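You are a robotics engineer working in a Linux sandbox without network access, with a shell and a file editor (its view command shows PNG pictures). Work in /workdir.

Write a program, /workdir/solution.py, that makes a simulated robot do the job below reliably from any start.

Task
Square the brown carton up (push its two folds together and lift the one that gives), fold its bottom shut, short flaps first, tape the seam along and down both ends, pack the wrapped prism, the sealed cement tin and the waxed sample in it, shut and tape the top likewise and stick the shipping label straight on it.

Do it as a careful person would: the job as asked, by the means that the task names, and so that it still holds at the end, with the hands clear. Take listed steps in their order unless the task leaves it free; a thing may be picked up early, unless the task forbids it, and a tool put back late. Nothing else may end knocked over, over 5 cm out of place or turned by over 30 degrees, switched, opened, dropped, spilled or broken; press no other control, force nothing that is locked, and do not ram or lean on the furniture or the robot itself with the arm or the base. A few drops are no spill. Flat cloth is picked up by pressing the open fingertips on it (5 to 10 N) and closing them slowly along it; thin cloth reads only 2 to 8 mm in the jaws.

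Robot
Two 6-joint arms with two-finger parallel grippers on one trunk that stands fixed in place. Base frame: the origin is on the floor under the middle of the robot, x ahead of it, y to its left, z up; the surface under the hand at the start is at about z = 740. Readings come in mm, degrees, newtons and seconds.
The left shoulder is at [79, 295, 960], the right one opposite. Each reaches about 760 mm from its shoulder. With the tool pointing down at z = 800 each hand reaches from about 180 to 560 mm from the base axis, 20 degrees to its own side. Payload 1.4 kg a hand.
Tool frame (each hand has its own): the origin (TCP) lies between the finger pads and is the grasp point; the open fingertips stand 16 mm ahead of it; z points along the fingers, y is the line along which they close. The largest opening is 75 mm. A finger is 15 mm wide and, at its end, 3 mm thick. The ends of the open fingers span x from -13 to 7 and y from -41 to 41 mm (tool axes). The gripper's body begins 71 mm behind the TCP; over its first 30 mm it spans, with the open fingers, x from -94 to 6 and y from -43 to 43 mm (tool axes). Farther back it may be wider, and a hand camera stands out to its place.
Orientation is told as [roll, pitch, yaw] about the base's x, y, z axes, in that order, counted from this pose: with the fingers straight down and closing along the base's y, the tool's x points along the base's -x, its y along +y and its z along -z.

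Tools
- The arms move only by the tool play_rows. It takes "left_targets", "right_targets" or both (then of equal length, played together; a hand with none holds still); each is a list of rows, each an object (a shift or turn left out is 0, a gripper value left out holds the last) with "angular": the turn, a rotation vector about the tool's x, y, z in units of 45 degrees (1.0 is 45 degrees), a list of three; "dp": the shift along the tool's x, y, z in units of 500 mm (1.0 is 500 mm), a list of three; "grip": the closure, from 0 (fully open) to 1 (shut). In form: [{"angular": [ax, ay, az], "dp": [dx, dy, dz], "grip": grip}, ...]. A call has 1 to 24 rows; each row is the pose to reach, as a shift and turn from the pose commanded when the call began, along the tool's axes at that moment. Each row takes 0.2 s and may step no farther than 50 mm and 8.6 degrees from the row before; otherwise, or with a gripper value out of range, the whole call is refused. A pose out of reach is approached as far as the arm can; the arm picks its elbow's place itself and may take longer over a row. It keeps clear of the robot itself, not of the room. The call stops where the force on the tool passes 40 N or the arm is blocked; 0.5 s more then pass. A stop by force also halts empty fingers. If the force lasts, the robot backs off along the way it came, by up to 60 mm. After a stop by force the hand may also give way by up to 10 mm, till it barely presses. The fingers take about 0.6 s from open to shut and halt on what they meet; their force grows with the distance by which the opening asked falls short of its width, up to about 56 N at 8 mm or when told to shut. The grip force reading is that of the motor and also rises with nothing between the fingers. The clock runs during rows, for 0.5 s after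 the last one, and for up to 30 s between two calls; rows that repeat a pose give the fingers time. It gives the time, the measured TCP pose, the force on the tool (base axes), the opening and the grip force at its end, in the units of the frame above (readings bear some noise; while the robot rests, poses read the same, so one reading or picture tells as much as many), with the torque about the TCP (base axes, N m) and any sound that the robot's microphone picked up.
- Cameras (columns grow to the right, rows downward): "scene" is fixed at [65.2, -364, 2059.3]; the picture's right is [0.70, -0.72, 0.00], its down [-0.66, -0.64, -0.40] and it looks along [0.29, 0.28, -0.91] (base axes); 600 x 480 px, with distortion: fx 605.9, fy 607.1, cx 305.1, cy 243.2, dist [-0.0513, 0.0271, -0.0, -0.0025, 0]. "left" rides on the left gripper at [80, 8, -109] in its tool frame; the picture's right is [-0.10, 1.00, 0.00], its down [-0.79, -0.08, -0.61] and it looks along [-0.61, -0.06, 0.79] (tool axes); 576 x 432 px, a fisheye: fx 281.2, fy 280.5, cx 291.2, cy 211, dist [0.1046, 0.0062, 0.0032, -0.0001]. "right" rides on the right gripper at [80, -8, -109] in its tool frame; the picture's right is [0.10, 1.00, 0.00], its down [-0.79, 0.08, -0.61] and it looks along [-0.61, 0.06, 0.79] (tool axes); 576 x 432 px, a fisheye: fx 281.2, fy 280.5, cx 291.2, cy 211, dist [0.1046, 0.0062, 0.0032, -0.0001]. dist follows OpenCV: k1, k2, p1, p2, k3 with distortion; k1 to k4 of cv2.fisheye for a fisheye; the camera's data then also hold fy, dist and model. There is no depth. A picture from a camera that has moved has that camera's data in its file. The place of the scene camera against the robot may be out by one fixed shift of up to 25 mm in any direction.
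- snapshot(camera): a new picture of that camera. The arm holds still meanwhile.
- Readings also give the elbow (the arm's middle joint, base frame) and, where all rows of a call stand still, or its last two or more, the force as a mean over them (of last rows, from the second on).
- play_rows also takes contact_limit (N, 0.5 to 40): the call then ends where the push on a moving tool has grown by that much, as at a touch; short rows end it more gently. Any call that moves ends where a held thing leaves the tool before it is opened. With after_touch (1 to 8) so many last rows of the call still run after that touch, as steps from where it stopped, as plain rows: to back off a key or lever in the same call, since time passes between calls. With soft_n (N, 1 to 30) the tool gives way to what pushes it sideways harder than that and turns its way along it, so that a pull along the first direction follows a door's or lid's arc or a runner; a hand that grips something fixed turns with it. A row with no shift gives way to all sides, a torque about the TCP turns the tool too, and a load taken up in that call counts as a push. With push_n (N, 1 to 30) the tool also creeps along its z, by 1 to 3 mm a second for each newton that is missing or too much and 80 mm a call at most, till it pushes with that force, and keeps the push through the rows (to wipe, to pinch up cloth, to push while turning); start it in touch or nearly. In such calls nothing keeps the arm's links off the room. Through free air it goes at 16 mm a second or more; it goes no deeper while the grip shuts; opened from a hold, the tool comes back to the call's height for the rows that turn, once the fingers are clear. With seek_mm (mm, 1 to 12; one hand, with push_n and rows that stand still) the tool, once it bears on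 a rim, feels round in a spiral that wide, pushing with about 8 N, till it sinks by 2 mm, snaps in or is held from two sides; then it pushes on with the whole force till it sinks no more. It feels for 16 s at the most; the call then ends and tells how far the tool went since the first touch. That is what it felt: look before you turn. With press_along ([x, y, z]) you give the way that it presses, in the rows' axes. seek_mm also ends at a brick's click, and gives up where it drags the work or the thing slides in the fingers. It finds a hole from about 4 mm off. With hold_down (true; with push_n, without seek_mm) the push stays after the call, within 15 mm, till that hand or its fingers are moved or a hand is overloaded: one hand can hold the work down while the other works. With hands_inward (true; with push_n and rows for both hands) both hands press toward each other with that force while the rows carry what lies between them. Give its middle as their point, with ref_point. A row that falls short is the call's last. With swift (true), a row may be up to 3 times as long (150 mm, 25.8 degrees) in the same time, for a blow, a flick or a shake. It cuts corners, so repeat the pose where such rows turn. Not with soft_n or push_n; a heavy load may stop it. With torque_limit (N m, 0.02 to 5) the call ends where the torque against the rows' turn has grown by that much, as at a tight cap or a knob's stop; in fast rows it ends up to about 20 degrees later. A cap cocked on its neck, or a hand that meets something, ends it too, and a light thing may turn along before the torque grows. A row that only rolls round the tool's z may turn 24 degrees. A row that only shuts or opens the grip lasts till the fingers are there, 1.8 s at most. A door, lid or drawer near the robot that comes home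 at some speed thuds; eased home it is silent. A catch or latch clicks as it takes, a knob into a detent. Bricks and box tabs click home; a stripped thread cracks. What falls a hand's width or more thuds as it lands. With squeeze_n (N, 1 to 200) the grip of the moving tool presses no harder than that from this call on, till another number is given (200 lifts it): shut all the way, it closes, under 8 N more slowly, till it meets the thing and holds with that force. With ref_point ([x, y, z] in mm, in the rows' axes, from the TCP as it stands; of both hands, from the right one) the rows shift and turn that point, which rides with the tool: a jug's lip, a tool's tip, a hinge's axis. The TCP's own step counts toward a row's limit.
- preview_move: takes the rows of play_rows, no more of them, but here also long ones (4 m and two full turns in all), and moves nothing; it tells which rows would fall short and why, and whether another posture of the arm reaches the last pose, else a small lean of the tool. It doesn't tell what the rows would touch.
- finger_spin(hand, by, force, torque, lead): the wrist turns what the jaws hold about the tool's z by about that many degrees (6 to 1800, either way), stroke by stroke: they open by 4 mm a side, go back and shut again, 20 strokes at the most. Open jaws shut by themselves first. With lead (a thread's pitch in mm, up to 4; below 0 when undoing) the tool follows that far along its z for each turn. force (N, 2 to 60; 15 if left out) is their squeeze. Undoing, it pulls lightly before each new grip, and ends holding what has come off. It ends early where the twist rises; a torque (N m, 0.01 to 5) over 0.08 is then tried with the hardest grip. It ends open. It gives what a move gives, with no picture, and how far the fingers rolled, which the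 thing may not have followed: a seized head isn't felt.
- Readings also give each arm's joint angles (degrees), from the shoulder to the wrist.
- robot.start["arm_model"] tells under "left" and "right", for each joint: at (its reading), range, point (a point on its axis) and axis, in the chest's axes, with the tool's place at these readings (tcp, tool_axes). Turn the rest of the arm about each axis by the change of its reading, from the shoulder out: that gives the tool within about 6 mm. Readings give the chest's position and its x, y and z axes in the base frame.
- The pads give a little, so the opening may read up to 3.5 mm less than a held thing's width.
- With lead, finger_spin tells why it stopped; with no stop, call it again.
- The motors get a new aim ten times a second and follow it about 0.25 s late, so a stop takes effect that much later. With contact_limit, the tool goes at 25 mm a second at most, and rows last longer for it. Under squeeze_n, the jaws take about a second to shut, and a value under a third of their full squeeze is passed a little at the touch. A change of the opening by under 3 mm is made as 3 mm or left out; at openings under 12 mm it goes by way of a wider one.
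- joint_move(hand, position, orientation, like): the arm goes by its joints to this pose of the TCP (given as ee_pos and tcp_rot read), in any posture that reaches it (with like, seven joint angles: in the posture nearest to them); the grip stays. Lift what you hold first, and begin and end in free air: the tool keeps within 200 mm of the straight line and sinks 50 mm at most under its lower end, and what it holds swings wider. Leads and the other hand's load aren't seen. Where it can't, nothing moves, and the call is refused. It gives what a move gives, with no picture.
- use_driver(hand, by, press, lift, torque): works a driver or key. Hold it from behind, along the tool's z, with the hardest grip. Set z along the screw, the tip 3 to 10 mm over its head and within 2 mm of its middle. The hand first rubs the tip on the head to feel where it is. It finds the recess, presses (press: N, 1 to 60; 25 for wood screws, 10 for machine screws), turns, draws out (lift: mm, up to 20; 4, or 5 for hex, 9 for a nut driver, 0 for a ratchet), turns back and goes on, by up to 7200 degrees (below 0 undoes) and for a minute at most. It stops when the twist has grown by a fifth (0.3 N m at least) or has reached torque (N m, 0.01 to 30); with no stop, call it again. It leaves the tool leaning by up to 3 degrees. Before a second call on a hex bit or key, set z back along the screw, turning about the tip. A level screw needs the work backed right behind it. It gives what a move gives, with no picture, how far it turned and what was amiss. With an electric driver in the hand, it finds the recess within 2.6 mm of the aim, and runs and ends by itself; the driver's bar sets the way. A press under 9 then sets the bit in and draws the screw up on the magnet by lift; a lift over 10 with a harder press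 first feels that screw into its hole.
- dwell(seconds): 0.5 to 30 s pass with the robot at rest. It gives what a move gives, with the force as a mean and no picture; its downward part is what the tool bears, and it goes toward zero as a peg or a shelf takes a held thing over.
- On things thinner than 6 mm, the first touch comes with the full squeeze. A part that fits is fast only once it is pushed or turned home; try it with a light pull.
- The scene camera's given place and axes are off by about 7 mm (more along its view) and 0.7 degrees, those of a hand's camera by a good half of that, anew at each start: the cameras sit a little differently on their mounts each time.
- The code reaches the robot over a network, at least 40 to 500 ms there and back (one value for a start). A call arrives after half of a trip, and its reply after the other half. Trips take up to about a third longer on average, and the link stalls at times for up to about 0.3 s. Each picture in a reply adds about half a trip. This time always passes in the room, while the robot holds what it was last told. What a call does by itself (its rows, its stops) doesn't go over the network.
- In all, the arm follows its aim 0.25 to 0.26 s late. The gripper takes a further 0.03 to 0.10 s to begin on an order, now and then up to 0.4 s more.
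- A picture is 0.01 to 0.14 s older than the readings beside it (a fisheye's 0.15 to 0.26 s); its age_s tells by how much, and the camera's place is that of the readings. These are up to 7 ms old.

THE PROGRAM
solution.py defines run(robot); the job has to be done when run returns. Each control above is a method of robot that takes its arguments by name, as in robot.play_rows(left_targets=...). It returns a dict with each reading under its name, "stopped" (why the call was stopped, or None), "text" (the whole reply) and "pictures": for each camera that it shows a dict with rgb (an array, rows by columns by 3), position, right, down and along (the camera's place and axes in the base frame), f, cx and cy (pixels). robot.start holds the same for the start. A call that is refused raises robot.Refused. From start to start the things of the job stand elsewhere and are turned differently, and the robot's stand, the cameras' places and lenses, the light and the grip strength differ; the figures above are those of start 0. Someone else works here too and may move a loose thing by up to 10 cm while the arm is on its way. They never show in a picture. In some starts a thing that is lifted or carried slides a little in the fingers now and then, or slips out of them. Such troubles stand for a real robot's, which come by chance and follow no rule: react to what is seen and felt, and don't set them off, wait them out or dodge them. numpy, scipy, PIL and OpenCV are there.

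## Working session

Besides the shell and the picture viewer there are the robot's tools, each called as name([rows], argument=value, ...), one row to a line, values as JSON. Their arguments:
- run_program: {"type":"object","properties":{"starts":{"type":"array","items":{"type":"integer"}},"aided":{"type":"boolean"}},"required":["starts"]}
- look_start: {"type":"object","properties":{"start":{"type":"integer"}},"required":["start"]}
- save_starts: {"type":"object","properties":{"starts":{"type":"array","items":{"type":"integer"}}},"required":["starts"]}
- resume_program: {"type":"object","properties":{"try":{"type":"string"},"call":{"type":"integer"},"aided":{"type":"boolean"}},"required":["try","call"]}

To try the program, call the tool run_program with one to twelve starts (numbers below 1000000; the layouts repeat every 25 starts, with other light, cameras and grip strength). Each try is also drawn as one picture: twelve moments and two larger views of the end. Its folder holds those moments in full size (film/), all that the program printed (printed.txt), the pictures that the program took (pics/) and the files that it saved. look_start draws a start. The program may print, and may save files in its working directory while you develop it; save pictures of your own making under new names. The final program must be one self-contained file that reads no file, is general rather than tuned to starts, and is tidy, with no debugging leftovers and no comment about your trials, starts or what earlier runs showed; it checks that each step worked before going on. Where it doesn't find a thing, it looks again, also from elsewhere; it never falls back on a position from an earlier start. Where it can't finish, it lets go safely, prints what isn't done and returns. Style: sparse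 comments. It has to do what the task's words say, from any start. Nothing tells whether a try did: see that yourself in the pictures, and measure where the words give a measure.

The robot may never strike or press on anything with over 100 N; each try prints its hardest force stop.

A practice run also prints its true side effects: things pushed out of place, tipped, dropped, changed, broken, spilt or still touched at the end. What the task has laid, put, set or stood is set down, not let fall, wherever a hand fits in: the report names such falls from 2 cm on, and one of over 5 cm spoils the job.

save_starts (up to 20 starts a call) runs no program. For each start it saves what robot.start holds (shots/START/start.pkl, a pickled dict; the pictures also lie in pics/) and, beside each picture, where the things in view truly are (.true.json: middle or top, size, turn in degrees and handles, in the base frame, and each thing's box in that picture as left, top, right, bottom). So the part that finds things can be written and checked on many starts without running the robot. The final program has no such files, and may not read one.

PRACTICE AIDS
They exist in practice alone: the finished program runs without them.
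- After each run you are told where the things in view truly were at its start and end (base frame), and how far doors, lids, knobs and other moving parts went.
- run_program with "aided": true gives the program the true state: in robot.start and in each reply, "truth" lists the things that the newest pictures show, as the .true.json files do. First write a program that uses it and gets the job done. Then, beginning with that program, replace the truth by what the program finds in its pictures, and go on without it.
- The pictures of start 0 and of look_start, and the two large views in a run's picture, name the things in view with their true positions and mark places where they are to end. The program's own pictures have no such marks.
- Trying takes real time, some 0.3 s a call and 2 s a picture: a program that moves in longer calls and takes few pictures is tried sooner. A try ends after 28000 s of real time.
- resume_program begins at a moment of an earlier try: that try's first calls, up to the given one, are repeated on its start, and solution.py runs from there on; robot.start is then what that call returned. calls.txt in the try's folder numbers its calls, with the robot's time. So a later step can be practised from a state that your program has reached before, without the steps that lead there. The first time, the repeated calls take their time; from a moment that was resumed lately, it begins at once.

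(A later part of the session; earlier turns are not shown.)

```bash
cd /workdir && cat src/57_move.py src/60_square.py
```

```text
def footing(rig, thing, T, spare=()):
    """The cost of a place for a thing: near the table's edge or near other things. Those to spare can be moved off."""
    lowest = moved(T, wire(thing.boxes))
    overhang = -min(rig.inland(p) for p in lowest[lowest[:, 2] < TABLE + 5][::2])
    if rig.inland(apply(T, thing.middle)) < (58 if thing is rig.carton else 38):
        return math.inf
    cost = max(0, overhang) / 6 * (thing is not rig.gun)
    for other in rig.loose(thing):
        wanted = 40 if other in rig.items else 30
        least = min(thing.distance(thing.T, other) - 3, 14)
        way = [blend(thing.T, T, t) for t in (0.25, 0.5, 0.75) if thing not in rig.items]
        apart = thing.distance(T, other)
        if other in spare:
            cost += 5 * (apart < wanted or any(thing.distance(P, other) < least for P in way))
        elif apart < least or any(thing.distance(P, other) < least for P in way):
            return math.inf
        else:
            cost += max(0, wanted - apart) / 3
    return cost


def find_place(rig, thing, usual, spread, ground, cost, tries=14):
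    """The best place near the usual one (x, y, heading), and its cost. `ground` is quick to reckon, `cost` is slow."""
    def place_for(steps):
        return thing.at(*(usual + steps * np.array(spread)))

    def total(steps):
        T = place_for(steps)
        fee = steps @ steps / 2 + ground(T)
        return (fee + cost(T), T) if fee < best[0] else NO_PLAN

    grid = itertools.product(*[range(-7, 8) if step else [0] for step in spread])
    heap, best, failed = sorted((np.dot(steps, steps) / 2, False, steps) for steps in grid), NO_PLAN, [(99, 99, 99)]
    while heap and len(failed) < 90:
        fee, grounded_yet, steps = heapq.heappop(heap)
        if fee == math.inf:
            break
        if np.abs(np.subtract(failed, steps)).sum(1).min() < 2:
            continue
        if not grounded_yet:
            heapq.heappush(heap, (fee + ground(place_for(vec(*steps))), True, steps))
            continue
        found = total(vec(*steps))
        failed.append(steps)
        if found[0] < best[0]:
            best, start = found, vec(*steps)
        tries -= best is not NO_PLAN
        if tries == 0 or fee > best[0]:
            break
    for step in np.vstack([np.eye(3), -np.eye(3)]) * 0.7 if best is not NO_PLAN else []:
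        found = total(start + step)
        if found[0] < best[0]:
            best, start = found, start + step
    return best


def position(rig, cost, usual, mover, enough, prepare=None):
    """Brings the carton to where the next step costs little. mover(rig, goal, things) gives a cost and the move."""
    carton, fixed = rig.carton, rig.things(rig.carton, *rig.items)

    def ground(T):
        return footing(rig, carton, T, rig.items)

    for patience in (6, 20, 60, 999):
        standing = carton.T[2, 2] > 0.9
        here = ground(carton.T) + cost(rig, carton.T, fixed) if standing else math.inf
        log("position", cost.__name__, where(carton.T), "here", round(min(here, 999)))  # dev
        if here < enough + patience:
            return
        there, goal = find_place(rig, carton, usual, (18, 28, 8), ground, lambda T: total_of(
            lambda: cost(rig, T, fixed), lambda: mover(rig, T, fixed)[0] / 2))
        log("   goal", goal is not None and where(goal), round(min(there, 999)))  # dev
        if goal is None or here < ground(goal) + cost(rig, goal, fixed) + patience:
            break
        (prepare or make_room)(rig, [blend(carton.T, goal, t) for t in np.linspace(0, 1, 6)])
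        move = mover(rig, goal, rig.things(carton))[1]
        require(move, "the carton cannot be moved")
        rig.guesses = [goal]
        move()
        carton.T, rig.guesses = goal, [carton.T]
        rig.review()
        enough = ground(goal) + cost(rig, goal, fixed)
    require(here < math.inf, "no place for the carton is in reach")


def total_of(*costs):
    """The sum of costs that are reckoned only while it is finite."""
    total = 0.0
    for cost in costs:
        total += cost() if total < math.inf else 0
    return total


def from_above(T):
    return [shifted(T, UP * 65), T]


def hold_for(rig, hand, thing, grasps, *places, things=None):
    """The best of the grasps for taking or setting the thing at each of the places."""
    options = [(cost + abs(rig.arm[hand].solve(places[0] @ grasp)[0][5]) / 60, sum((from_above(T @ grasp) for T in places), []), grasp)
               for cost, grasp in grasps]
    return choose(rig, hand, options, things or rig.things(thing), min(75, thing.width + 22), least=4)


def take(rig, hand, thing, grasp):
    arm, opening = rig.arm[hand], min(75, thing.width + 26)
    rig.park(rig.other(hand).hand)
    rig.travel(hand, from_above(thing.T @ grasp)[0], rig.things(), opening=opening, rest=2)
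    P = rig.sight(hand, thing) @ grasp
    rig.go(hand, shifted(P, UP * 45), mm=12)
    rig.trim(hand)
    rig.go(hand, P, mm=10)
    rig.grip(hand, 0)
    log("   took", thing.name, arm.opening)  # dev
    require(abs(arm.opening - thing.width + 1) < 5, f"the {thing.name} is not in the jaws")
    arm.hold(thing, grasp)
    thing.loose = False


def set_down(rig, hand, T):
    """Lowers the held thing from just above its place and lets go."""
    arm = rig.arm[hand]
    thing, P = arm.held, T @ arm.grasp
    rig.go(hand, P, mm=9, deg=4, rest=2)
    arm.hold(None)
    thing.T, thing.loose = T, True
    rig.grip(hand, min(75, thing.width + 26))
    rig.go(hand, from_above(P)[0], mm=15)


def bring_over(rig, hand, T):
    arm = rig.arm[hand]
    rig.travel(hand, from_above(T @ arm.grasp)[0], rig.things(), speed=0.7)
    rig.trim(hand)


def shift_item(rig, item, usual, cost):
    """Sets an item down elsewhere on the table."""
    def mover(T):
        return min((hold_for(rig, h, item, item.grasps(), item.T, T) + (h,) for h in HANDS), key=lambda plan: plan[0])

    goal = find_place(rig, item, (*usual, heading(item.T)), (30, 40, 14), lambda T: footing(rig, item, T),
                      lambda T: total_of(lambda: cost(T), lambda: mover(T)[0]), 25)[1]
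    require(goal is not None, f"no room for the {item.name}")
    _, grasp, hand = mover(goal)
    log("shift", item.name, hand, where(item.T), "to", where(goal), round(_))  # dev
    take(rig, hand, item, grasp)
    rig.go(hand, from_above(rig.arm[hand].goal)[0], mm=12)
    bring_over(rig, hand, goal)
    set_down(rig, hand, goal)
    rig.find(item, rig.overview())


def picking(rig, hand, item, T, B):
    """The cost of taking an item from a place in a way that suits the packing, when its turn has come and the carton is at B."""
    things = rig.things(rig.carton, *rig.items[:rig.items.index(item) + 1]) + rig.carton.body(B)
    return hold_for(rig, hand, item, item.grasps(item.tilts, [0]), T, things=things)[0]


def make_room(rig, track, *zones, hand=None):
    """Moves the items out of the carton's track and out of the zones; if a hand is named, also to where it can take them."""
    bodies = [body for T in track for body in rig.carton.body(T)]

    def cost(item, T):
        apart = room(moved(T, item.balls), bodies + list(zones))
        return math.inf if apart < 32 else max(0, 130 - apart) / 8 + min(999 if hand else 40, picking(rig, hand or "left", item, T, track[-1]))

    def misplaced(item):
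        apart = [room(moved(item.T, item.balls), [body]) for body in bodies]
        return (apart[-1] < min(25, apart[0] - 3) or min(apart) < min(14, apart[0] - 3) or room(moved(item.T, item.balls), zones) < 0
                or hand and picking(rig, hand, item, item.T, track[-1]) > 25)

    waiting = [item for item in rig.items if item.loose and misplaced(item)]
    while waiting:
        item = min(waiting, key=lambda item: min(hold_for(rig, h, item, item.grasps(), item.T)[0] for h in HANDS) - 12 * bool(item.period))
        shift_item(rig, item, (430, 280), functools.partial(cost, item))
        waiting = [other for other in waiting if other is not item and misplaced(other)]


def dragging(rig, goal, things):
    """Slides the carton, flat or shut, with a fingertip of each hand pressed on it."""
    carton, start, dice = rig.carton, rig.carton.T, rig.dice()
    flat = isinstance(carton, Blank)
    press, spin = 5.0 if flat else 9.0, wrap(heading(goal) - heading(start))
    patches = ({"left": ((-75, 0, 9), (0, -45, 11)), "right": ((200, 0, 13), (120, -45, 13))} if flat
               else {h: ((SIDE[h] * 92, 0, LID), (SIDE[h] * 75, -60, LID)) for h in HANDS})

    def hold(spot, R, t, z=0.0):
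        return tip_on(apply(blend(start, goal, t), spot) + UP * z, rz(spin * t) @ R, -UP)

    def options(h):
        best, worst = np.array(patches[h])
        for _ in range(200):
            spot, R = best + (worst - best) * dice.random(3), leaning(dice, -UP, 42)
            way = functools.partial(hold, spot, R)
            yield norm(spot - best) / 15 + 8 * (1 + R[2, 2]), itertools.starmap(way, ((0, 30), (0, 0), (0.5, 0), (1, 0), (1, 30))), way

    def move():
        for h in HANDS:
            rig.travel(h, ways[h](0, 30), rig.things(), opening=0)
        rig.watch(*HANDS)
        n = 1 + int(max(gap(ways[h](0), ways[h](1))[0] for h in HANDS) / 10)
        steps = ([(0, z, 0, 0) for z in (20, 12, 6, 2, 0)] + [(0, 0, 0.5, 0), (0, 0, 1, 0), (0, 0, 1, 0.5)]
                 + [(k / n, 0, 1, 1) for k in range(n + 1)]
                 + [(1, 0, 1, 1), (1, 0, 1, 0.5), (1, 0, 1, 0), (1, 0, 0.5, 0), (1, 0, 0, 0), (1, 12, 0, 0), (1, 30, 0, 0)])
        rig.run({h: [ways[h](t, z) for t, z, _, _ in steps] for h in HANDS},
                push={h: [unit((ways[h](t + 0.01) - ways[h](t))[:3, 3]) * 0.45 * (press + carton.weight / 2) * ahead - UP * press * down
                          for t, _, down, ahead in steps] for h in HANDS})

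    cost, ways = choose_pair(rig, options, things)
    return cost, ways and move


def pinch(B, side, along, slant, flip, angle=0.0, back=0.0):
    """Pose of a hand that pinches an upper flap so far along its edge; at a slant of 90 it comes from that end."""
    F, edge = flap_frame(B, 1, SIDES[side], min(angle, 77)), flap_frame(B, 1, SIDES[side], angle)
    R = edge[:3, :3] @ axes((0, -sind(slant), -cosd(slant)), y=(flip, 0, 0))
    return place(apply(F, (0, along, 63)), R, (-3, 0, back))


def take_flap(rig, hand, *poses):
    """Brings the open jaws round a flap at the first pose and shuts them at the last."""
    arm = rig.arm[hand]
    rig.travel(hand, poses[0] @ pose((0, 0, -45)), rig.things(), opening=38 if len(poses) == 1 else 50)
    rig.watch(hand)
    rig.trim(hand, within=5)
    rig.go(hand, *poses, mm=10)
    if len(poses) > 1: trace(rig, "raised"); rig.look(hand)  # dev
    rig.grip(hand, 0)
    require(1.2 < arm.opening < 6, "the flap is not in the jaws")
    arm.hold(rig.carton)


def leave_flap(rig, hand):
    arm = rig.arm[hand]
    arm.hold(None)
    rig.run({hand: [arm.goal @ pose((0, 0, -back)) for back in (0, 0, 0, 10, 25, 45)]}, {hand: 32})


def sliding(B, goal, at, weight):
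    """The wrench, about the point `at`, that makes a carton of this weight slide from B to the goal."""
    feet = apply(B, [(x, y, 0) for x in (-70, 70) for y in (-45, 45)])
    ways = apply(goal @ inv(B), feet) - feet
    forces = ways / (np.linalg.norm(ways, axis=1)[:, None] + 1e-6) * 0.45 * weight / 4
    return np.r_[forces.sum(0), 0, 0, np.cross(feet - at, forces)[:, 2].sum() / 1000]


def pinches(carton, side, track):
    """Options for holding a flap along the carton's track."""
    rest = [[carton_body(T, carton.bottom, HEIGHT / 2)] + [p for k, p in enumerate(flap_plates(T, 1, carton.upper, 30)) if k != side] for T in track]
    for along, slant, flip in itertools.product((-50, 0, 50) if side > 1 else (0,), range(-60, 61, 15), (1, -1)):
        grasp = pinch(pose(), side, along, slant, flip, carton.upper[side])
        poses = [(T @ grasp, near) for T, near in zip(track, rest)]
        yield abs(slant) / 15 + abs(along) / 30 + 6 * (side < 2), poses + [(poses[-1][0] @ pose((0, 0, -45)), rest[-1])], grasp


def carrying(rig, goal, things):
    """Slides the standing carton by an upper flap."""
    carton, start = rig.carton, rig.carton.T
    if start[2, 2] < 0.9:
        return standing_up(rig, goal, things)

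    def move():
        take_flap(rig, hand, start @ grasp)
        way = [start] + between(start, goal, 8, 3)
        forces = [sliding(a, b, (a @ grasp)[:3, 3], carton.weight) for a, b in zip(way, way[1:])]
        rig.run({hand: [T @ grasp for T in way + [goal] * 2]}, push={hand: [forces[0] / 2, *forces, forces[-1], np.zeros(6)]}, rest=2)
        leave_flap(rig, hand)

    options = [(cost, [poses[0][0] @ pose((0, 0, -45))] + poses, grasp) for side in range(2 * (carton.upper != OPEN), 4)
               for cost, poses, grasp in pinches(carton, side, [blend(start, goal, t) for t in (0, 0.33, 0.67, 1)])]
    cost, grasp, hand = min((choose(rig, h, options, things, 36) + (h,) for h in HANDS), key=lambda plan: plan[0])
    return cost, None if grasp is None else move


def standing_up(rig, goal, things):
    """Stands the lying carton up by a flap. Where the wrist cannot lie level, the open jaws first raise the flap."""
    carton, start = rig.carton, rig.carton.T
    highest = max(range(4), key=lambda side: start[2, :3] @ SIDES[side])
    heel, axis = apply(start, -SIDES[highest] * HALF - UP * carton.bottom), np.cross(start[:3, 2], UP)

    def raised(angle):
        return turned(start, rotvec(axis * angle), heel)

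    def track(rise, t, up):
        return shifted(grounded(blend(raised(rise), goal, t), carton.bottom), UP * up * (25 + 10 * sind(180 * t)))

    def raising(rise, grasp, count):
        return [pose((raised(a) @ grasp)[:3, 3], (raised(rise) @ grasp)[:3, :3]) for a in np.linspace(0, rise, count if rise else 1)]

    def options():
        for rise, side in [(0, side) for side in range(4)] + [(20, highest), (35, highest)]:
            way = [track(rise, t, 0 < t < 1) for t in (0, 0.25, 0.5, 0.75, 1)]
            if min(room(moved(T, wire(carton.boxes)), things) for T in way) > 8:
                for cost, poses, grasp in pinches(carton, side, way):
                    first = raising(rise, grasp, 1)[0]
                    yield cost + rise / 8, [first @ pose((0, 0, -45)), first] + poses, (rise, grasp)

    def move():
        rise, grasp = way
        log("   stand", hand, rise, ints(grasp[:3, 3]), grasp[:3, 2], round(cost))  # dev
        take_flap(rig, hand, *raising(rise, grasp, 8))
        steps = ([(0, k / 4) for k in range(1, 5)] + [(t, 1) for t in np.linspace(0, 1, len(between(raised(rise), goal, 12, 4)))]
                 + [(1, k / 6) for k in range(6, -1, -1)])
        poses = [track(rise, *step) for step in steps]
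        loads = [min(1, 2 * up) * carton.weight * np.r_[UP, np.cross(UP, T[:3, :3] @ grasp[:3, 3]) / 1000] for T, (_, up) in zip(poses, steps)]
        rig.run({hand: [T @ grasp for T in poses]}, push={hand: loads}, rest=2)
        trace(rig, "stood")  # dev
        leave_flap(rig, hand)

    ways = list(options())
    cost, way, hand = min((choose(rig, h, ways, things, 40) + (h,) for h in HANDS), key=lambda plan: plan[0])
    return cost, way and move


def prod(C, hand, s, z, tilt, opening):
    """Pose of a hand that leans outward, the outer corner of its upper fingertip at (s, z) across the lying carton."""
    R = C[:3, :3] @ ry(SIDE[hand] * tilt) @ axes(-UP, x=(0, -1, 0))
    return place(apply(C, (s, 0, z)), R, (-3, -SIDE[hand] * np.sign(R[:, 1] @ C[:3, 0]) * (opening / 2 + 3), 16))


def stop_at(C, s=-110, lift=0):
    return prod(C, "left", s, CARD + lift, 35, 0)


def rising(C, corner, opening=12.6):
    """Pose of the right hand at the fold that gives: a fingertip in the crease or, with wide jaws, the fold between them."""
    s, z = (81, 8.5) if opening > 20 else (101, CARD)
    return prod(C, "right", s + WIDTH * cosd(corner), z + WIDTH * sind(corner), 30 - corner / 10, opening)


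def squaring_cost(rig, C, things):
    poses = {"left": [stop_at(C, -121, 25), stop_at(C, -121), stop_at(C, -150, 60)], "right": [rising(C, a) for a in (3, 30, 60, 90, 120, 147)]}
    corners = np.vstack(Blank.solids(135)["card"])
    swept = wire(((tuple(corners.min(0) + (10, 0, 60)), tuple(corners.max(0) + (0, 0, 45))),))
    tight = room(moved(C, swept), things)
    return sum(choose(rig, h, [(0, poses[h], h)], things, 5, clear=20)[0] for h in HANDS) + max(0, 20 - tight) if tight > 5 else math.inf


def square(rig):
    """Pushes the two folds together, lifts the one that gives, and folds the carton over so that it rests square."""
    blank = rig.carton
    if blank.corner == 0:
        position(rig, squaring_cost, (440, -70, -90), dragging, 4)
    if blank.corner < 78:
        make_room(rig, [blank.T], Box(blank.T, (-178, -45, 0), (-110, 95, 40)), Box(blank.T, (-160, -RIM - 5, 0), (-110, RIM + 5, 40)))
        push_folds(rig, blank.T, blank.corner)
        rig.review()
    require(blank.corner > 78, "the carton has not come square")
    middle = blank.T @ pose((WIDTH / 2 * cosd(blank.corner), 0, HALF[1]), rx(90))
    rig.carton = Carton(middle, OPEN)


def clamp_flat(rig, C, opening):
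    """Slides a fingertip of each hand over the table against the folds, pushes hard, and lifts the right one."""
    most = min(30, 25 + 2 * rig.setbacks)
    keys = [(0, 11, 0, 0, 4, 0, 4), (2, 11, 0, 0, 4, 0, 4), (10, 0, 0, 16, 3, 16, 2), (14, 0, 0, 16, 3, 16, 2),
            (17, 0, 0, 14, 15, 16, 0), (25, 0, 22, 0.65 * most, 15, most, -1)]
    steps = np.column_stack([np.interp(range(28), [key[0] for key in keys], column) for column in np.transpose(keys)[1:]])
    rig.run({"left": [stop_at(C, -110 - off) for off in steps[:, 0]],
             "right": [prod(C, "right", 260 + off, opening / 2 + 3 + lift, 30, opening) for off, lift in steps[:, :2]]},
            push={h: [-SIDE[h] * C[:3, 0] * inward - UP * down for inward, down in steps[:, k:k + 2]] for h, k in zip(HANDS, (2, 4))}, rest=0)
    return math.degrees(math.asin(np.clip((apply(rig.arm["right"].now, TIP)[2] - TABLE) / WIDTH, 0.2, 0.6)))


def push_folds(rig, C, corner):
    right, across = rig.arm["right"], C[:3, 0]
    opening = 24 if corner else (12.6, 15, 11, 17)[rig.setbacks % 4]

    def push(corner, force):
        return -unit(across * (LENGTH + WIDTH * cosd(corner)) + UP * WIDTH * sind(corner)) * force

    def swing(corners, forces, rest=0):
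        rig.run({"right": [rising(C, a, opening) for a in corners]}, push={"right": forces}, rest=rest)
        trace(rig, f"swing {corners[-1]:.0f} {ints((right.now - right.goal)[:3, 3] @ C[:3, :3])}")  # dev

    start = shifted(rising(C, corner * 0.9, opening), across * 16) if corner else prod(C, "right", 271, opening / 2 + 3, 30, opening)
    rig.travel("left", stop_at(C, -121, 25), rig.things(), opening=0)
    rig.travel("right", shifted(start, UP * 30), rig.things(), opening=opening)
    rig.watch(*HANDS)
    rig.trim(*HANDS)
    rig.go_both(stop_at(C, -121), start, mm=5)
    if corner:
        rig.go("left", stop_at(C), mm=4)
        rig.run({"left": [stop_at(C)]}, push={"left": across * 6 - UP * 15})
        swing([corner] * 4, [push(corner, force) for force in (0, 2, 4, 6)])
    else:
        corner = clamp_flat(rig, C, opening)
    trace(rig, f"pushed {corner:.0f}")  # dev
    corners = np.arange(corner, 90, 3)
    swing(corners, [push(a, np.interp(a, (12, 20, 35, 60, 90), (20, 15, 11, 8, 6))) for a in corners])
    require(right.miss < 35, "the fold has got away from the right hand")
    swing((91, 93, 95), [push(90, 5) - UP * force for force in (3, 7, 10)], 1)
    rig.carton.open_to(90)
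    rig.run({"left": [stop_at(C)] * 2}, push={"left": [across * 2 - UP * 10, UP * 0]})
    rig.go("left", stop_at(C, -150, 60), mm=25)
    rig.park("left")
    corners = np.arange(99, 148, 3)
    swing(corners, [-across * np.interp(a, (100, 140), (3, 0)) - UP * np.interp(a, (100, 120, 140), (11, 7, 5)) for a in corners])
    rig.call("dwell", seconds=8)
    corners = np.arange(144, 87, -4)
    swing(corners, [-UP * np.interp(a, (100, 140), (0, 4)) for a in corners], 2)
    rig.go("right", shifted(rising(C, 85), across * 40 + UP * 40))


def tipping(rig, B, things):
    """Holds the carton, shut side up, between two fingertips and lays it on its far end."""
    goal, dice = grounded(B @ pose((15, 0, 0), ry(90)), top=LID), rig.dice()

    @functools.lru_cache(maxsize=None)
    def track(t):
        return shifted(grounded(blend(B, goal, t), top=LID), UP * 10 * sind(180 * t))

    def hold(h, leans, roll, t):
        inward = SIDE[h] * B[:3, 1]
        lean = (leans[0] + t * (leans[1] - leans[0])) @ (np.cross(UP, inward), UP)
        R = rotvec(lean) @ rotvec(B[:3, 1] * (roll + 95 * t)) @ axes(inward, x=UP)
        return tip_on(apply(track(t), (-25, -SIDE[h] * HALF[1], 15)), R, inward)

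    def options(h):
        bodies = {t: [carton_body(track(t), top=LID)] for t in np.linspace(0, 1, 5)}
        for _ in range(400):
            ahead = np.clip(dice.uniform(-10, 33) + dice.normal(0, 5, 2), -10, 33)
            way = functools.partial(hold, h, [vec(dice.uniform(4, 13), -SIDE[h] * a) for a in ahead], dice.uniform(0, 360))
            yield np.abs(ahead).max() / 6, zip(map(way, bodies), bodies.values()), way

    def at(h, t, lift, off):
        return shifted(ways[h](t), UP * lift - SIDE[h] * B[:3, 1] * off)

    def play(steps, rest=1):
        """Steps are (time along the track, lift, distance from the wall, share of the squeeze)."""
        rig.run({h: [at(h, *step[:3]) for step in steps] for h in HANDS}, rest=rest,
                push={h: [SIDE[h] * B[:3, 1] * 7 * step[3] for step in steps] for h in HANDS})
        trace(rig, "tip")  # dev

    def move():
        for h in HANDS:
            rig.travel(h, at(h, 0, 0, 20), rig.things(), opening=0)
        rig.watch()
        rig.trim(*HANDS)
        rig.guesses = [goal]
        play([(0, 0, off, 0) for off in (15, 10, 6, 3, 0, -2)] + [(0, 0, -2, k / 4) for k in range(1, 5)])
        play([(0, lift, -2, 1) for lift in (5, 12, 20, 25)] + [(t, 25, -2, 1) for t in np.linspace(0, 1, 22)], rest=2)
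        play([(1, lift, -2, 1) for lift in (20, 14, 9, 5, 2, 0, -3)] + [(1, -3, -2, k / 4) for k in (3, 2, 1, 0)]
             + [(1, 0, off, 0) for off in (3, 8, 15, 25)])
        rig.carton.T, rig.guesses = goal, [B]

    cost, ways = choose_pair(rig, options, things)
    return cost, ways and move


def tipping_cost(rig, B, things):
    return tipping(rig, B, things)[0]


def tip_over(rig):
    if rig.carton.T[2, 2] > 0.9:
        position(rig, tipping_cost, (460, -80, -25), dragging, 60)
        make_room(rig, [rig.carton.T], carton_body(rig.carton.T @ pose((15, 0, -15), ry(90)), RIM + 15, LID + 15))
        move = tipping(rig, rig.carton.T, rig.things(rig.carton))[1]
        require(move, "no hold for turning the carton over")
        move()
        rig.review()
    require(rig.carton.T[2, 2] < 0.1, "the carton has not turned over")
    rig.carton = Carton(rig.carton.T @ pose(R=ry(180)), SHUT)
```

```bash
cd /workdir && cat src/72_pack.py src/74_label.py src/80_job.py; cat dry.py dryall.sh mk.sh show.sh
```

```text
FLOOR = -LID + 2 * CARD + 0.5


@functools.lru_cache(maxsize=None)
def stowages(hand, item, packed):
    """Ways to set an item by a long wall, in the carton's frame: cost, tilt, the hand's pose and the item's resting pose."""
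    tool, dice, found = hand_balls(hand, item.width + 5), np.random.default_rng(0), []
    near = wall_plates(pose()) + flap_plates(pose(), 1) + [body for other in packed for body in other.body(other.packed)]
    sides = [-np.sign(packed[0].packed[1, 3])] if packed else (1, -1)
    for tilt, side, end in itertools.product(item.tilts, sides, (1, -1)):
        def cost(v):
            x, y, lean, yaw = v
            T = pose((end * x, side * y, FLOOR + item.width / 2 * abs(sind(lean)) + 20 * cosd(lean)), rz(yaw) @ rx(side * lean) @ rz(90 - 90 * end))
            P, rest = T @ item.grasp(tilt), pose((end * x, side * (y + lean / 3), FLOOR + 20), rz(yaw))
            tight = min(room(moved(P, tool), near), room(moved(T, item.balls), near) - 3)
            return max(0, 12 - tight) ** 2 / 4 + (lean / 8) ** 2 + max(0, 55 - abs(x)) / 3 * (len(packed) == 1), tilt, P, rest

        x = np.interp(tilt, (-35, -20, 0, 15, 25), (-60, -38, -6, 18, 45))
        found.append(search(dice, cost, (x, 41, 20, 0), (6, 0, 0, 2), 20) if item.period else search(dice, cost, (x, 18, 8, 0), (8, 4, 4, 6), 120))
    return [(cost - cheapest(found)[0], *way) for cost, *way in found]


def way_in(B, P):
    """The hand's poses from above the carton down to P."""
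    entry = shifted(P, vec(0, -0.8 * apply(P, (0, 0, -45))[1], 0))
    return [B @ T for T in (shifted(entry, UP * 195), shifted(entry, UP * 75), shifted(P, UP * 50), P)]


def stow_for(rig, hand, item, B, things, picks):
    """The best way into the carton; picks gives the cost of taking the item at each tilt."""
    arm, near, options = rig.arm[hand], flap_plates(B, 1), []
    for cost, tilt, P, rest in stowages(hand, item, tuple(other for other in rig.items if other.packed is not None)):
        tight = room(arm_balls(hand, ik(hand, B @ P)[0]), near)
        options.append((cost + picks.get(tilt, 0) + max(0, 12 - tight) ** 2 / 4, way_in(B, P), (tilt, P, rest)))
    return choose(rig, hand, [option for option in options if option[0] < 200], things, item.width)


def packer(rig, B, things):
    """The cost of packing the carton there, and the hand for it."""
    def costs(hand):
        for item in waiting:
            yield lambda item=item: stow_for(rig, hand, item, B, things, {})[0]
            yield lambda item=item: min(20 if hand == "left" else 35, picking(rig, hand, item, item.T, B))

    waiting = [item for item in rig.items if item.packed is None]
    return min((2 * total_of(*costs(h)) / len(waiting), h) for h in HANDS)


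def packing_cost(rig, B, things):
    return packer(rig, B, things)[0]


def lay_ready(rig, track):
    make_room(rig, track, hand=packer(rig, track[-1], rig.things(rig.carton, *rig.items))[1])


def pack(rig):
    """Packs the next item."""
    carton, item = rig.carton, next(item for item in rig.items if item.packed is None)

    def plan(hand):
        picks = {tilt: hold_for(rig, hand, item, item.grasps([tilt], [0]), item.T) for tilt in item.tilts}
        cost, way = stow_for(rig, hand, item, carton.T, rig.things(carton, item), {tilt: pick[0] for tilt, pick in picks.items()})
        return cost, way and (hand, picks[way[0]][1], *way[1:])

    if carton.T[2, 2] < 0.9 or cheapest(map(plan, HANDS))[0] > 55:
        position(rig, packing_cost, (430, 0, -104), carrying, 50, lay_ready)
    if cheapest(map(plan, HANDS))[0] > 55:
        lay_ready(rig, [carton.T])
    cost, way = cheapest(map(plan, HANDS))
    require(way, f"no way to pack the {item.name}")
    hand, grasp, P, rest = way
    log("pack", item.name, hand, round(cost), ints(rest[:2, 3]))  # dev
    arm, way = rig.arm[hand], way_in(carton.T, P)
    take(rig, hand, item, grasp)
    rig.go(hand, from_above(arm.goal)[0], mm=12)
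    rig.travel(hand, way[0], rig.things(), speed=0.7)
    rig.watch()
    rig.trim(hand)
    rig.go(hand, way[1], way[2], mm=15)
    rig.go(hand, way[3], mm=7, rest=2)
    trace(rig, f"down {ints((arm.now - arm.goal)[:3, 3])}")  # dev
    require((arm.now - arm.goal)[2, 3] < 16, f"the {item.name} does not go down into the carton")
    arm.hold(None)
    item.packed, carton.weight = rest, carton.weight + item.weight
    rig.grip(hand, item.width + 9)
    rig.go(hand, way[3] @ pose((0, 0, -25)), shifted(way[3] @ pose((0, 0, -25)), UP * 175), mm=12)
    rig.look(hand); dev_found(rig, item, 1, carton.T @ rest, "in")  # dev
    rig.review()


LAYING = ((-36, 110), (-32, 78), (-34, 66), (-40, 54), (-47, 42))


def label_grasp(yaw, flip):
    return place((0, 0, 0), rz(yaw) @ axes((0, 1, 0), y=(0, 0, flip)), (-3, 0, 0))


def peeling(feeder, grasp):
    """The hand's poses as it comes to the label's free end, takes it, and pulls it off."""
    P = feeder @ pose((0, -56, 0)) @ grasp
    return [P @ pose((0, 0, -45)), P, shifted(P, feeder[:3, :3] @ (0, -25, 20)), shifted(P, feeder[:3, :3] @ (0, -70, 70))]


def laying(S, grasp, x, z):
    return S @ pose((x, 0, z), rz(-90) @ rx(-20)) @ grasp


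def label_places(B):
    """Poses for the label: lengthwise on a long flap, x toward the end that is laid first."""
    return [B @ pose((0, y, LID), rz(turn)) for y, turn in itertools.product((-24, 24), (0, 180))]


def lay_for(rig, hand, grasps, B, things):
    """The best place for the label, grasp on it, and axes of the other hand, which presses it on."""
    body, dice, plans = [carton_body(B, LID, LID)], rig.dice(), []
    for S in label_places(B):
        def options(h):
            if h == hand:
                return [(cost, [laying(S, grasp, *at) for at in (LAYING[0], LAYING[-1])], grasp) for cost, grasp in grasps]
            return [(25 * (1 + R[2, 2]), [(tip_on(apply(S, at), R, -UP), body) for at in ((85, 0, 50), (42, 0, 0), (-42, 0, 0))], R)
                    for R in (leaning(dice, -UP, 38) for _ in range(60))]

        cost, ways = choose_pair(rig, options, things)
        plans.append((cost, ways and (S, ways[hand], ways[rig.other(hand).hand])))
    return cheapest(plans)


def label_for(rig, B, things):
    plans = []
    for hand in HANDS:
        options = [(abs(yaw) / 10, peeling(rig.feeder.T, label_grasp(yaw, flip)), label_grasp(yaw, flip)) for yaw in range(-50, 51, 10) for flip in (1, -1)]
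        around = rig.things(rig.feeder, rig.carton) + [carton_body(B, LID, LID)]
        grasps = [(cost, grasp) for cost, grasp, _ in rank(rig, hand, options, around, 24, 22)]
        cost, way = lay_for(rig, hand, grasps, B, things) if grasps else NO_PLAN
        plans.append((cost, way and (hand, way[1])))
    return cheapest(plans)


def label_cost(rig, B, things):
    return label_for(rig, B, things)[0]


def take_label(rig):
    position(rig, label_cost, (480, -90, -60), dragging, 30)
    way = label_for(rig, rig.carton.T, rig.things(rig.carton))[1]
    require(way, "the label is out of reach")
    hand, grasp = way
    rig.travel(hand, peeling(rig.feeder.T, grasp)[0], rig.things(), opening=24)
    rig.watch()
    rig.trim(hand)
    rig.look(hand); log("label", hand, grasp[:3, 2], grasp[2, 1])  # dev
    poses = peeling(rig.feeder.T, grasp)
    rig.go(hand, poses[1], mm=8)
    rig.grip(hand, 0)
    log("   opening", rig.arm[hand].opening)  # dev
    require(0.15 < rig.arm[hand].opening < 3, "the label is not in the jaws")
    rig.arm[hand].hold(rig.label, grasp)
    rig.label.grasp = grasp
    rig.feeder.empty()
    rig.go(hand, *poses[2:], mm=5)


def stick_label(rig):
    """One hand lays the label's far end on the lid, the other presses it on and wipes it down."""
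    if not any(arm.held for arm in rig.arm.values()):
        take_label(rig)
    arm = next(arm for arm in rig.arm.values() if arm.held)
    hand, other = arm.hand, rig.other(arm.hand).hand
    arm.hold(rig.label)
    way = lay_for(rig, hand, [(0, rig.label.grasp)], rig.carton.T, rig.things(rig.carton))[1]
    arm.hold(rig.label, rig.label.grasp)
    require(way, "the lid is out of reach")
    S, grasp, R = way

    def tip(x, z=0.0):
        return tip_on(apply(S, (x, 0, z)), R, -UP)

    def press(x):
        rig.go(other, tip(x, 30))
        rig.go(other, tip(x), mm=6)
        rig.run({other: [tip(x)] * 2}, push={other: [-UP * 4, -UP * 7]}, rest=3)

    rig.travel(hand, laying(S, grasp, *LAYING[0]), rig.things(), speed=0.6)
    rig.watch(other)
    arm.hold(rig.label)
    rig.travel(other, tip(85, 50), rig.things(), opening=0)
    rig.trim(hand)
    rig.look(hand)  # dev
    rig.go(hand, *[laying(S, grasp, *at) for at in LAYING[1:]], mm=4)
    trace(rig, "laid"); rig.look(other)  # dev
    press(42)
    arm.hold(None)
    rig.grip(hand, 10)
    rig.go(hand, laying(S, grasp, -80, 42), mm=5)
    rig.go(hand, laying(S, grasp, -150, 100))
    rig.park(hand)
    for x in (14, -14, -42):
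        rig.go(other, tip(x + 28), tip(x + 28, 35), mm=12)
        press(x)
        rig.look(other)  # dev
    rig.go(other, tip(-42), tip(-42, 50))
    rig.review()


STEPS = [("measuring the arms", Cell.calibrate), ("finding the things", Cell.survey), ("squaring the carton", square),
         ("folding the short bottom flaps", fold_short), ("folding the long bottom flaps", fold_long), ("taping the bottom", tape),
         ("turning the carton over", tip_over), ("packing the prism", pack), ("packing the tin", pack),
         ("packing the sample", pack), ("folding the short top flaps", fold_short), ("folding the long top flaps", fold_long),
         ("taping the top", tape), ("putting the tape gun back", return_gun), ("sticking the label on", stick_label)]


def withdraw(rig, hand):
    """Takes a hand out of the work; what it carries goes back on the table."""
    arm = rig.arm[hand]
    thing = arm.held
    if thing and (arm.grasp is None or abs(arm.opening - thing.width) > 0.7 * thing.width):
        thing.loose = True
        arm.hold(None)
    if not arm.held:
        rig.grip(hand, min(75, arm.opening + 14))
    way = [arm.goal @ pose((0, 0, 0 if arm.held else -35))]
    while len(way) < 12 and room(arm.balls(arm.solve(way[-1])[0]), rig.things()) < 15 and arm.solve(shifted(way[-1], UP * 20))[1] > 0:
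        way.append(shifted(way[-1], UP * 20))
    if room(arm.balls(), rig.things()) < 15:
        rig.go(hand, *way, mm=12)
    rig.resync(hand)
    if arm.held and thing is not rig.label:
        bring_over(rig, hand, thing.T)
        set_down(rig, hand, thing.T)


def let_go(rig):
    for h in HANDS:
        rig.resync(h)
    rig.run({h: [arm.q] for h, arm in rig.arm.items()})
    for h in HANDS:
        withdraw(rig, h)
    rig.park()


def attempt(rig, step):
    """Does a step, and after a setback looks at everything anew and tries again."""
    for again in range(4):
        try:
            if again:
                let_go(rig)
                if rig.gun.home is not None:
                    rig.survey()
            step(rig)
            return True
        except (Trouble, rig.robot.Refused) as trouble:
            print("setback:", trouble)
            dev_trouble(rig, trouble)  # dev
            rig.setbacks += 1
    return False


def run(robot):
    rig = Cell(robot)
    for k, (_, step) in enumerate(STEPS):
        if not attempt(rig, step):
            attempt(rig, let_go)
            print("not done:", ", ".join(name for name, _ in STEPS[k:]))
            return
    print("done")
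"""dry.py [-v] layout|mark.pkl ... : the whole job on ideal kinematics, no physics"""
import sys; exec(open('/workdir/dev.py').read())
V='-v' in sys.argv; OUT=[]
def log(*a):
    if V and not str(a[0]).startswith(('   gun','   took','   open')): print(*a)
    if a[0]=='position': DEV['pos']=f'{a[2]}{a[4]}'
    if a[0] in('shift','gun'): OUT.append(a[0][0].upper())
noise=np.random.default_rng(1)
def play(self,steps):
    for h in steps[0]:
        a=self.arm[h]; a.command,a.aim,a.lean=steps[-1][h][:3]; a.q=a.aim.copy()
        if steps[-1][h][3] is not None: a.opening=steps[-1][h][3]
        if a.held and a.grasp is not None: a.opening=a.held.width
    DEV['rows']=DEV.get('rows',0)+len(steps)+3
    return None,len(steps)
def dev_reach(arm,path):
    sp=min([arm.solve(p)[1] for p in path if np.ndim(p)==2]+[0])
    if sp<-1: OUT.append(f'!{sys._getframe(2).f_code.co_name}/{sys._getframe(3).f_code.co_name}{sp:.0f}')
def review(s):
    s.park(); s.carton.T=nudged(s.carton.T,noise.normal(0,(3,3,1))); s.guesses=[]
    if s.carton.T[2,2]>.9 and abs(wrap(heading(s.carton.T)+80))>90: s.carton.T=s.carton.T@pose(R=rz(180))
Rig.play=play; Rig.look=Cell.watch=Cell.find=Rig.call=Rig.resync=lambda *a,**k:None; Cell.review=review; Cell.sight=lambda s,h,t:t.T
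upstanding=lambda r:r.review() or []; taped=lambda *a:True
exec(open('/workdir/exp/drypatch.py').read())
_req=require
def require(c,m): _req(c or 'in the jaws' in m or 'not taken' in m,m)
for name in [a for a in sys.argv[1:] if a!='-v']:
    rig=Cell(FakeRobot(20)); k0=thaw(rig,open(name if '.pkl' in name else f'lay/{name}.pkl','rb').read())['k']; OUT.clear(); t0=time.time(); DEV['rows']=0
    for h,a in rig.arm.items(): a.q=a.aim=a.command=a.solve(PARK[h])[0]
    for k,(n,step) in list(enumerate(STEPS))[k0:]:
        t=time.time(); DEV['pos']=''; open(f'/tmp/st_{name.split("/")[-1]}_{k}.pkl','wb').write(freeze(rig,k=k))
        try: step(rig)
        except Trouble as e: OUT.append(f'FAIL {k} {e} {[f.name for f in traceback.extract_tb(e.__traceback__)][1:-2]}'); open(f'/tmp/st_{name.split("/")[-1]}_f.pkl','wb').write(freeze(rig,k=k)); break
        if k in(2,3,4,7,10,11,14): OUT.append(DEV['pos'])
        if V: print('==',k,n,f'{time.time()-t:.0f}s')
    print(name[-20:],*OUT,f'{time.time()-t0:.0f}s',f"{DEV['rows']/5:.0f}s"*V,flush=True)
#!/bin/bash
# dryall.sh [layouts...] : dry runs on both CPUs
cd /workdir; L=${@:-$(ls lay | sed 's/.pkl//' | sort -n)}
echo $L | xargs -n1 -P2 sh -c './py.sh dry.py -v $0 > /tmp/dry_$0.txt 2>&1; tail -1 /tmp/dry_$0.txt' | sort -n | uniq | cut -c1-${W:-230}
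#!/bin/bash
# mk.sh LAST_STEP [markK.pkl [experiment.py]] -> solution.py (dev build)
cd /workdir
cat src/[1-8]*.py exp/common.py exp/lib.py > solution.py; echo "LAST=${1:-99}" >> solution.py
[ -n "$2" ] && python3 -c "import base64,zlib;print('SAVED='+repr(base64.b64encode(zlib.compress(open('$2','rb').read()))))" >> solution.py
[ -n "$3" ] && cat $3 >> solution.py; python3 -m py_compile solution.py
#!/bin/bash
# show.sh [cols] [scale] : montage of the latest run's pictures + log
R=$(ls -d /workdir/runs/* | sort -V | tail -1); echo $R
cut -c1-${W:-230} $R/log.txt | tail -${N:-60}
F=$(ls $R/pics/*.png | grep -v /000_ | grep "${G:-png}" | tail -${K:-12})
[ -n "$F" ] && python3 /workdir/mont.py /workdir/v/a.png ${1:-4} ${2:-0.7} $F
true
```

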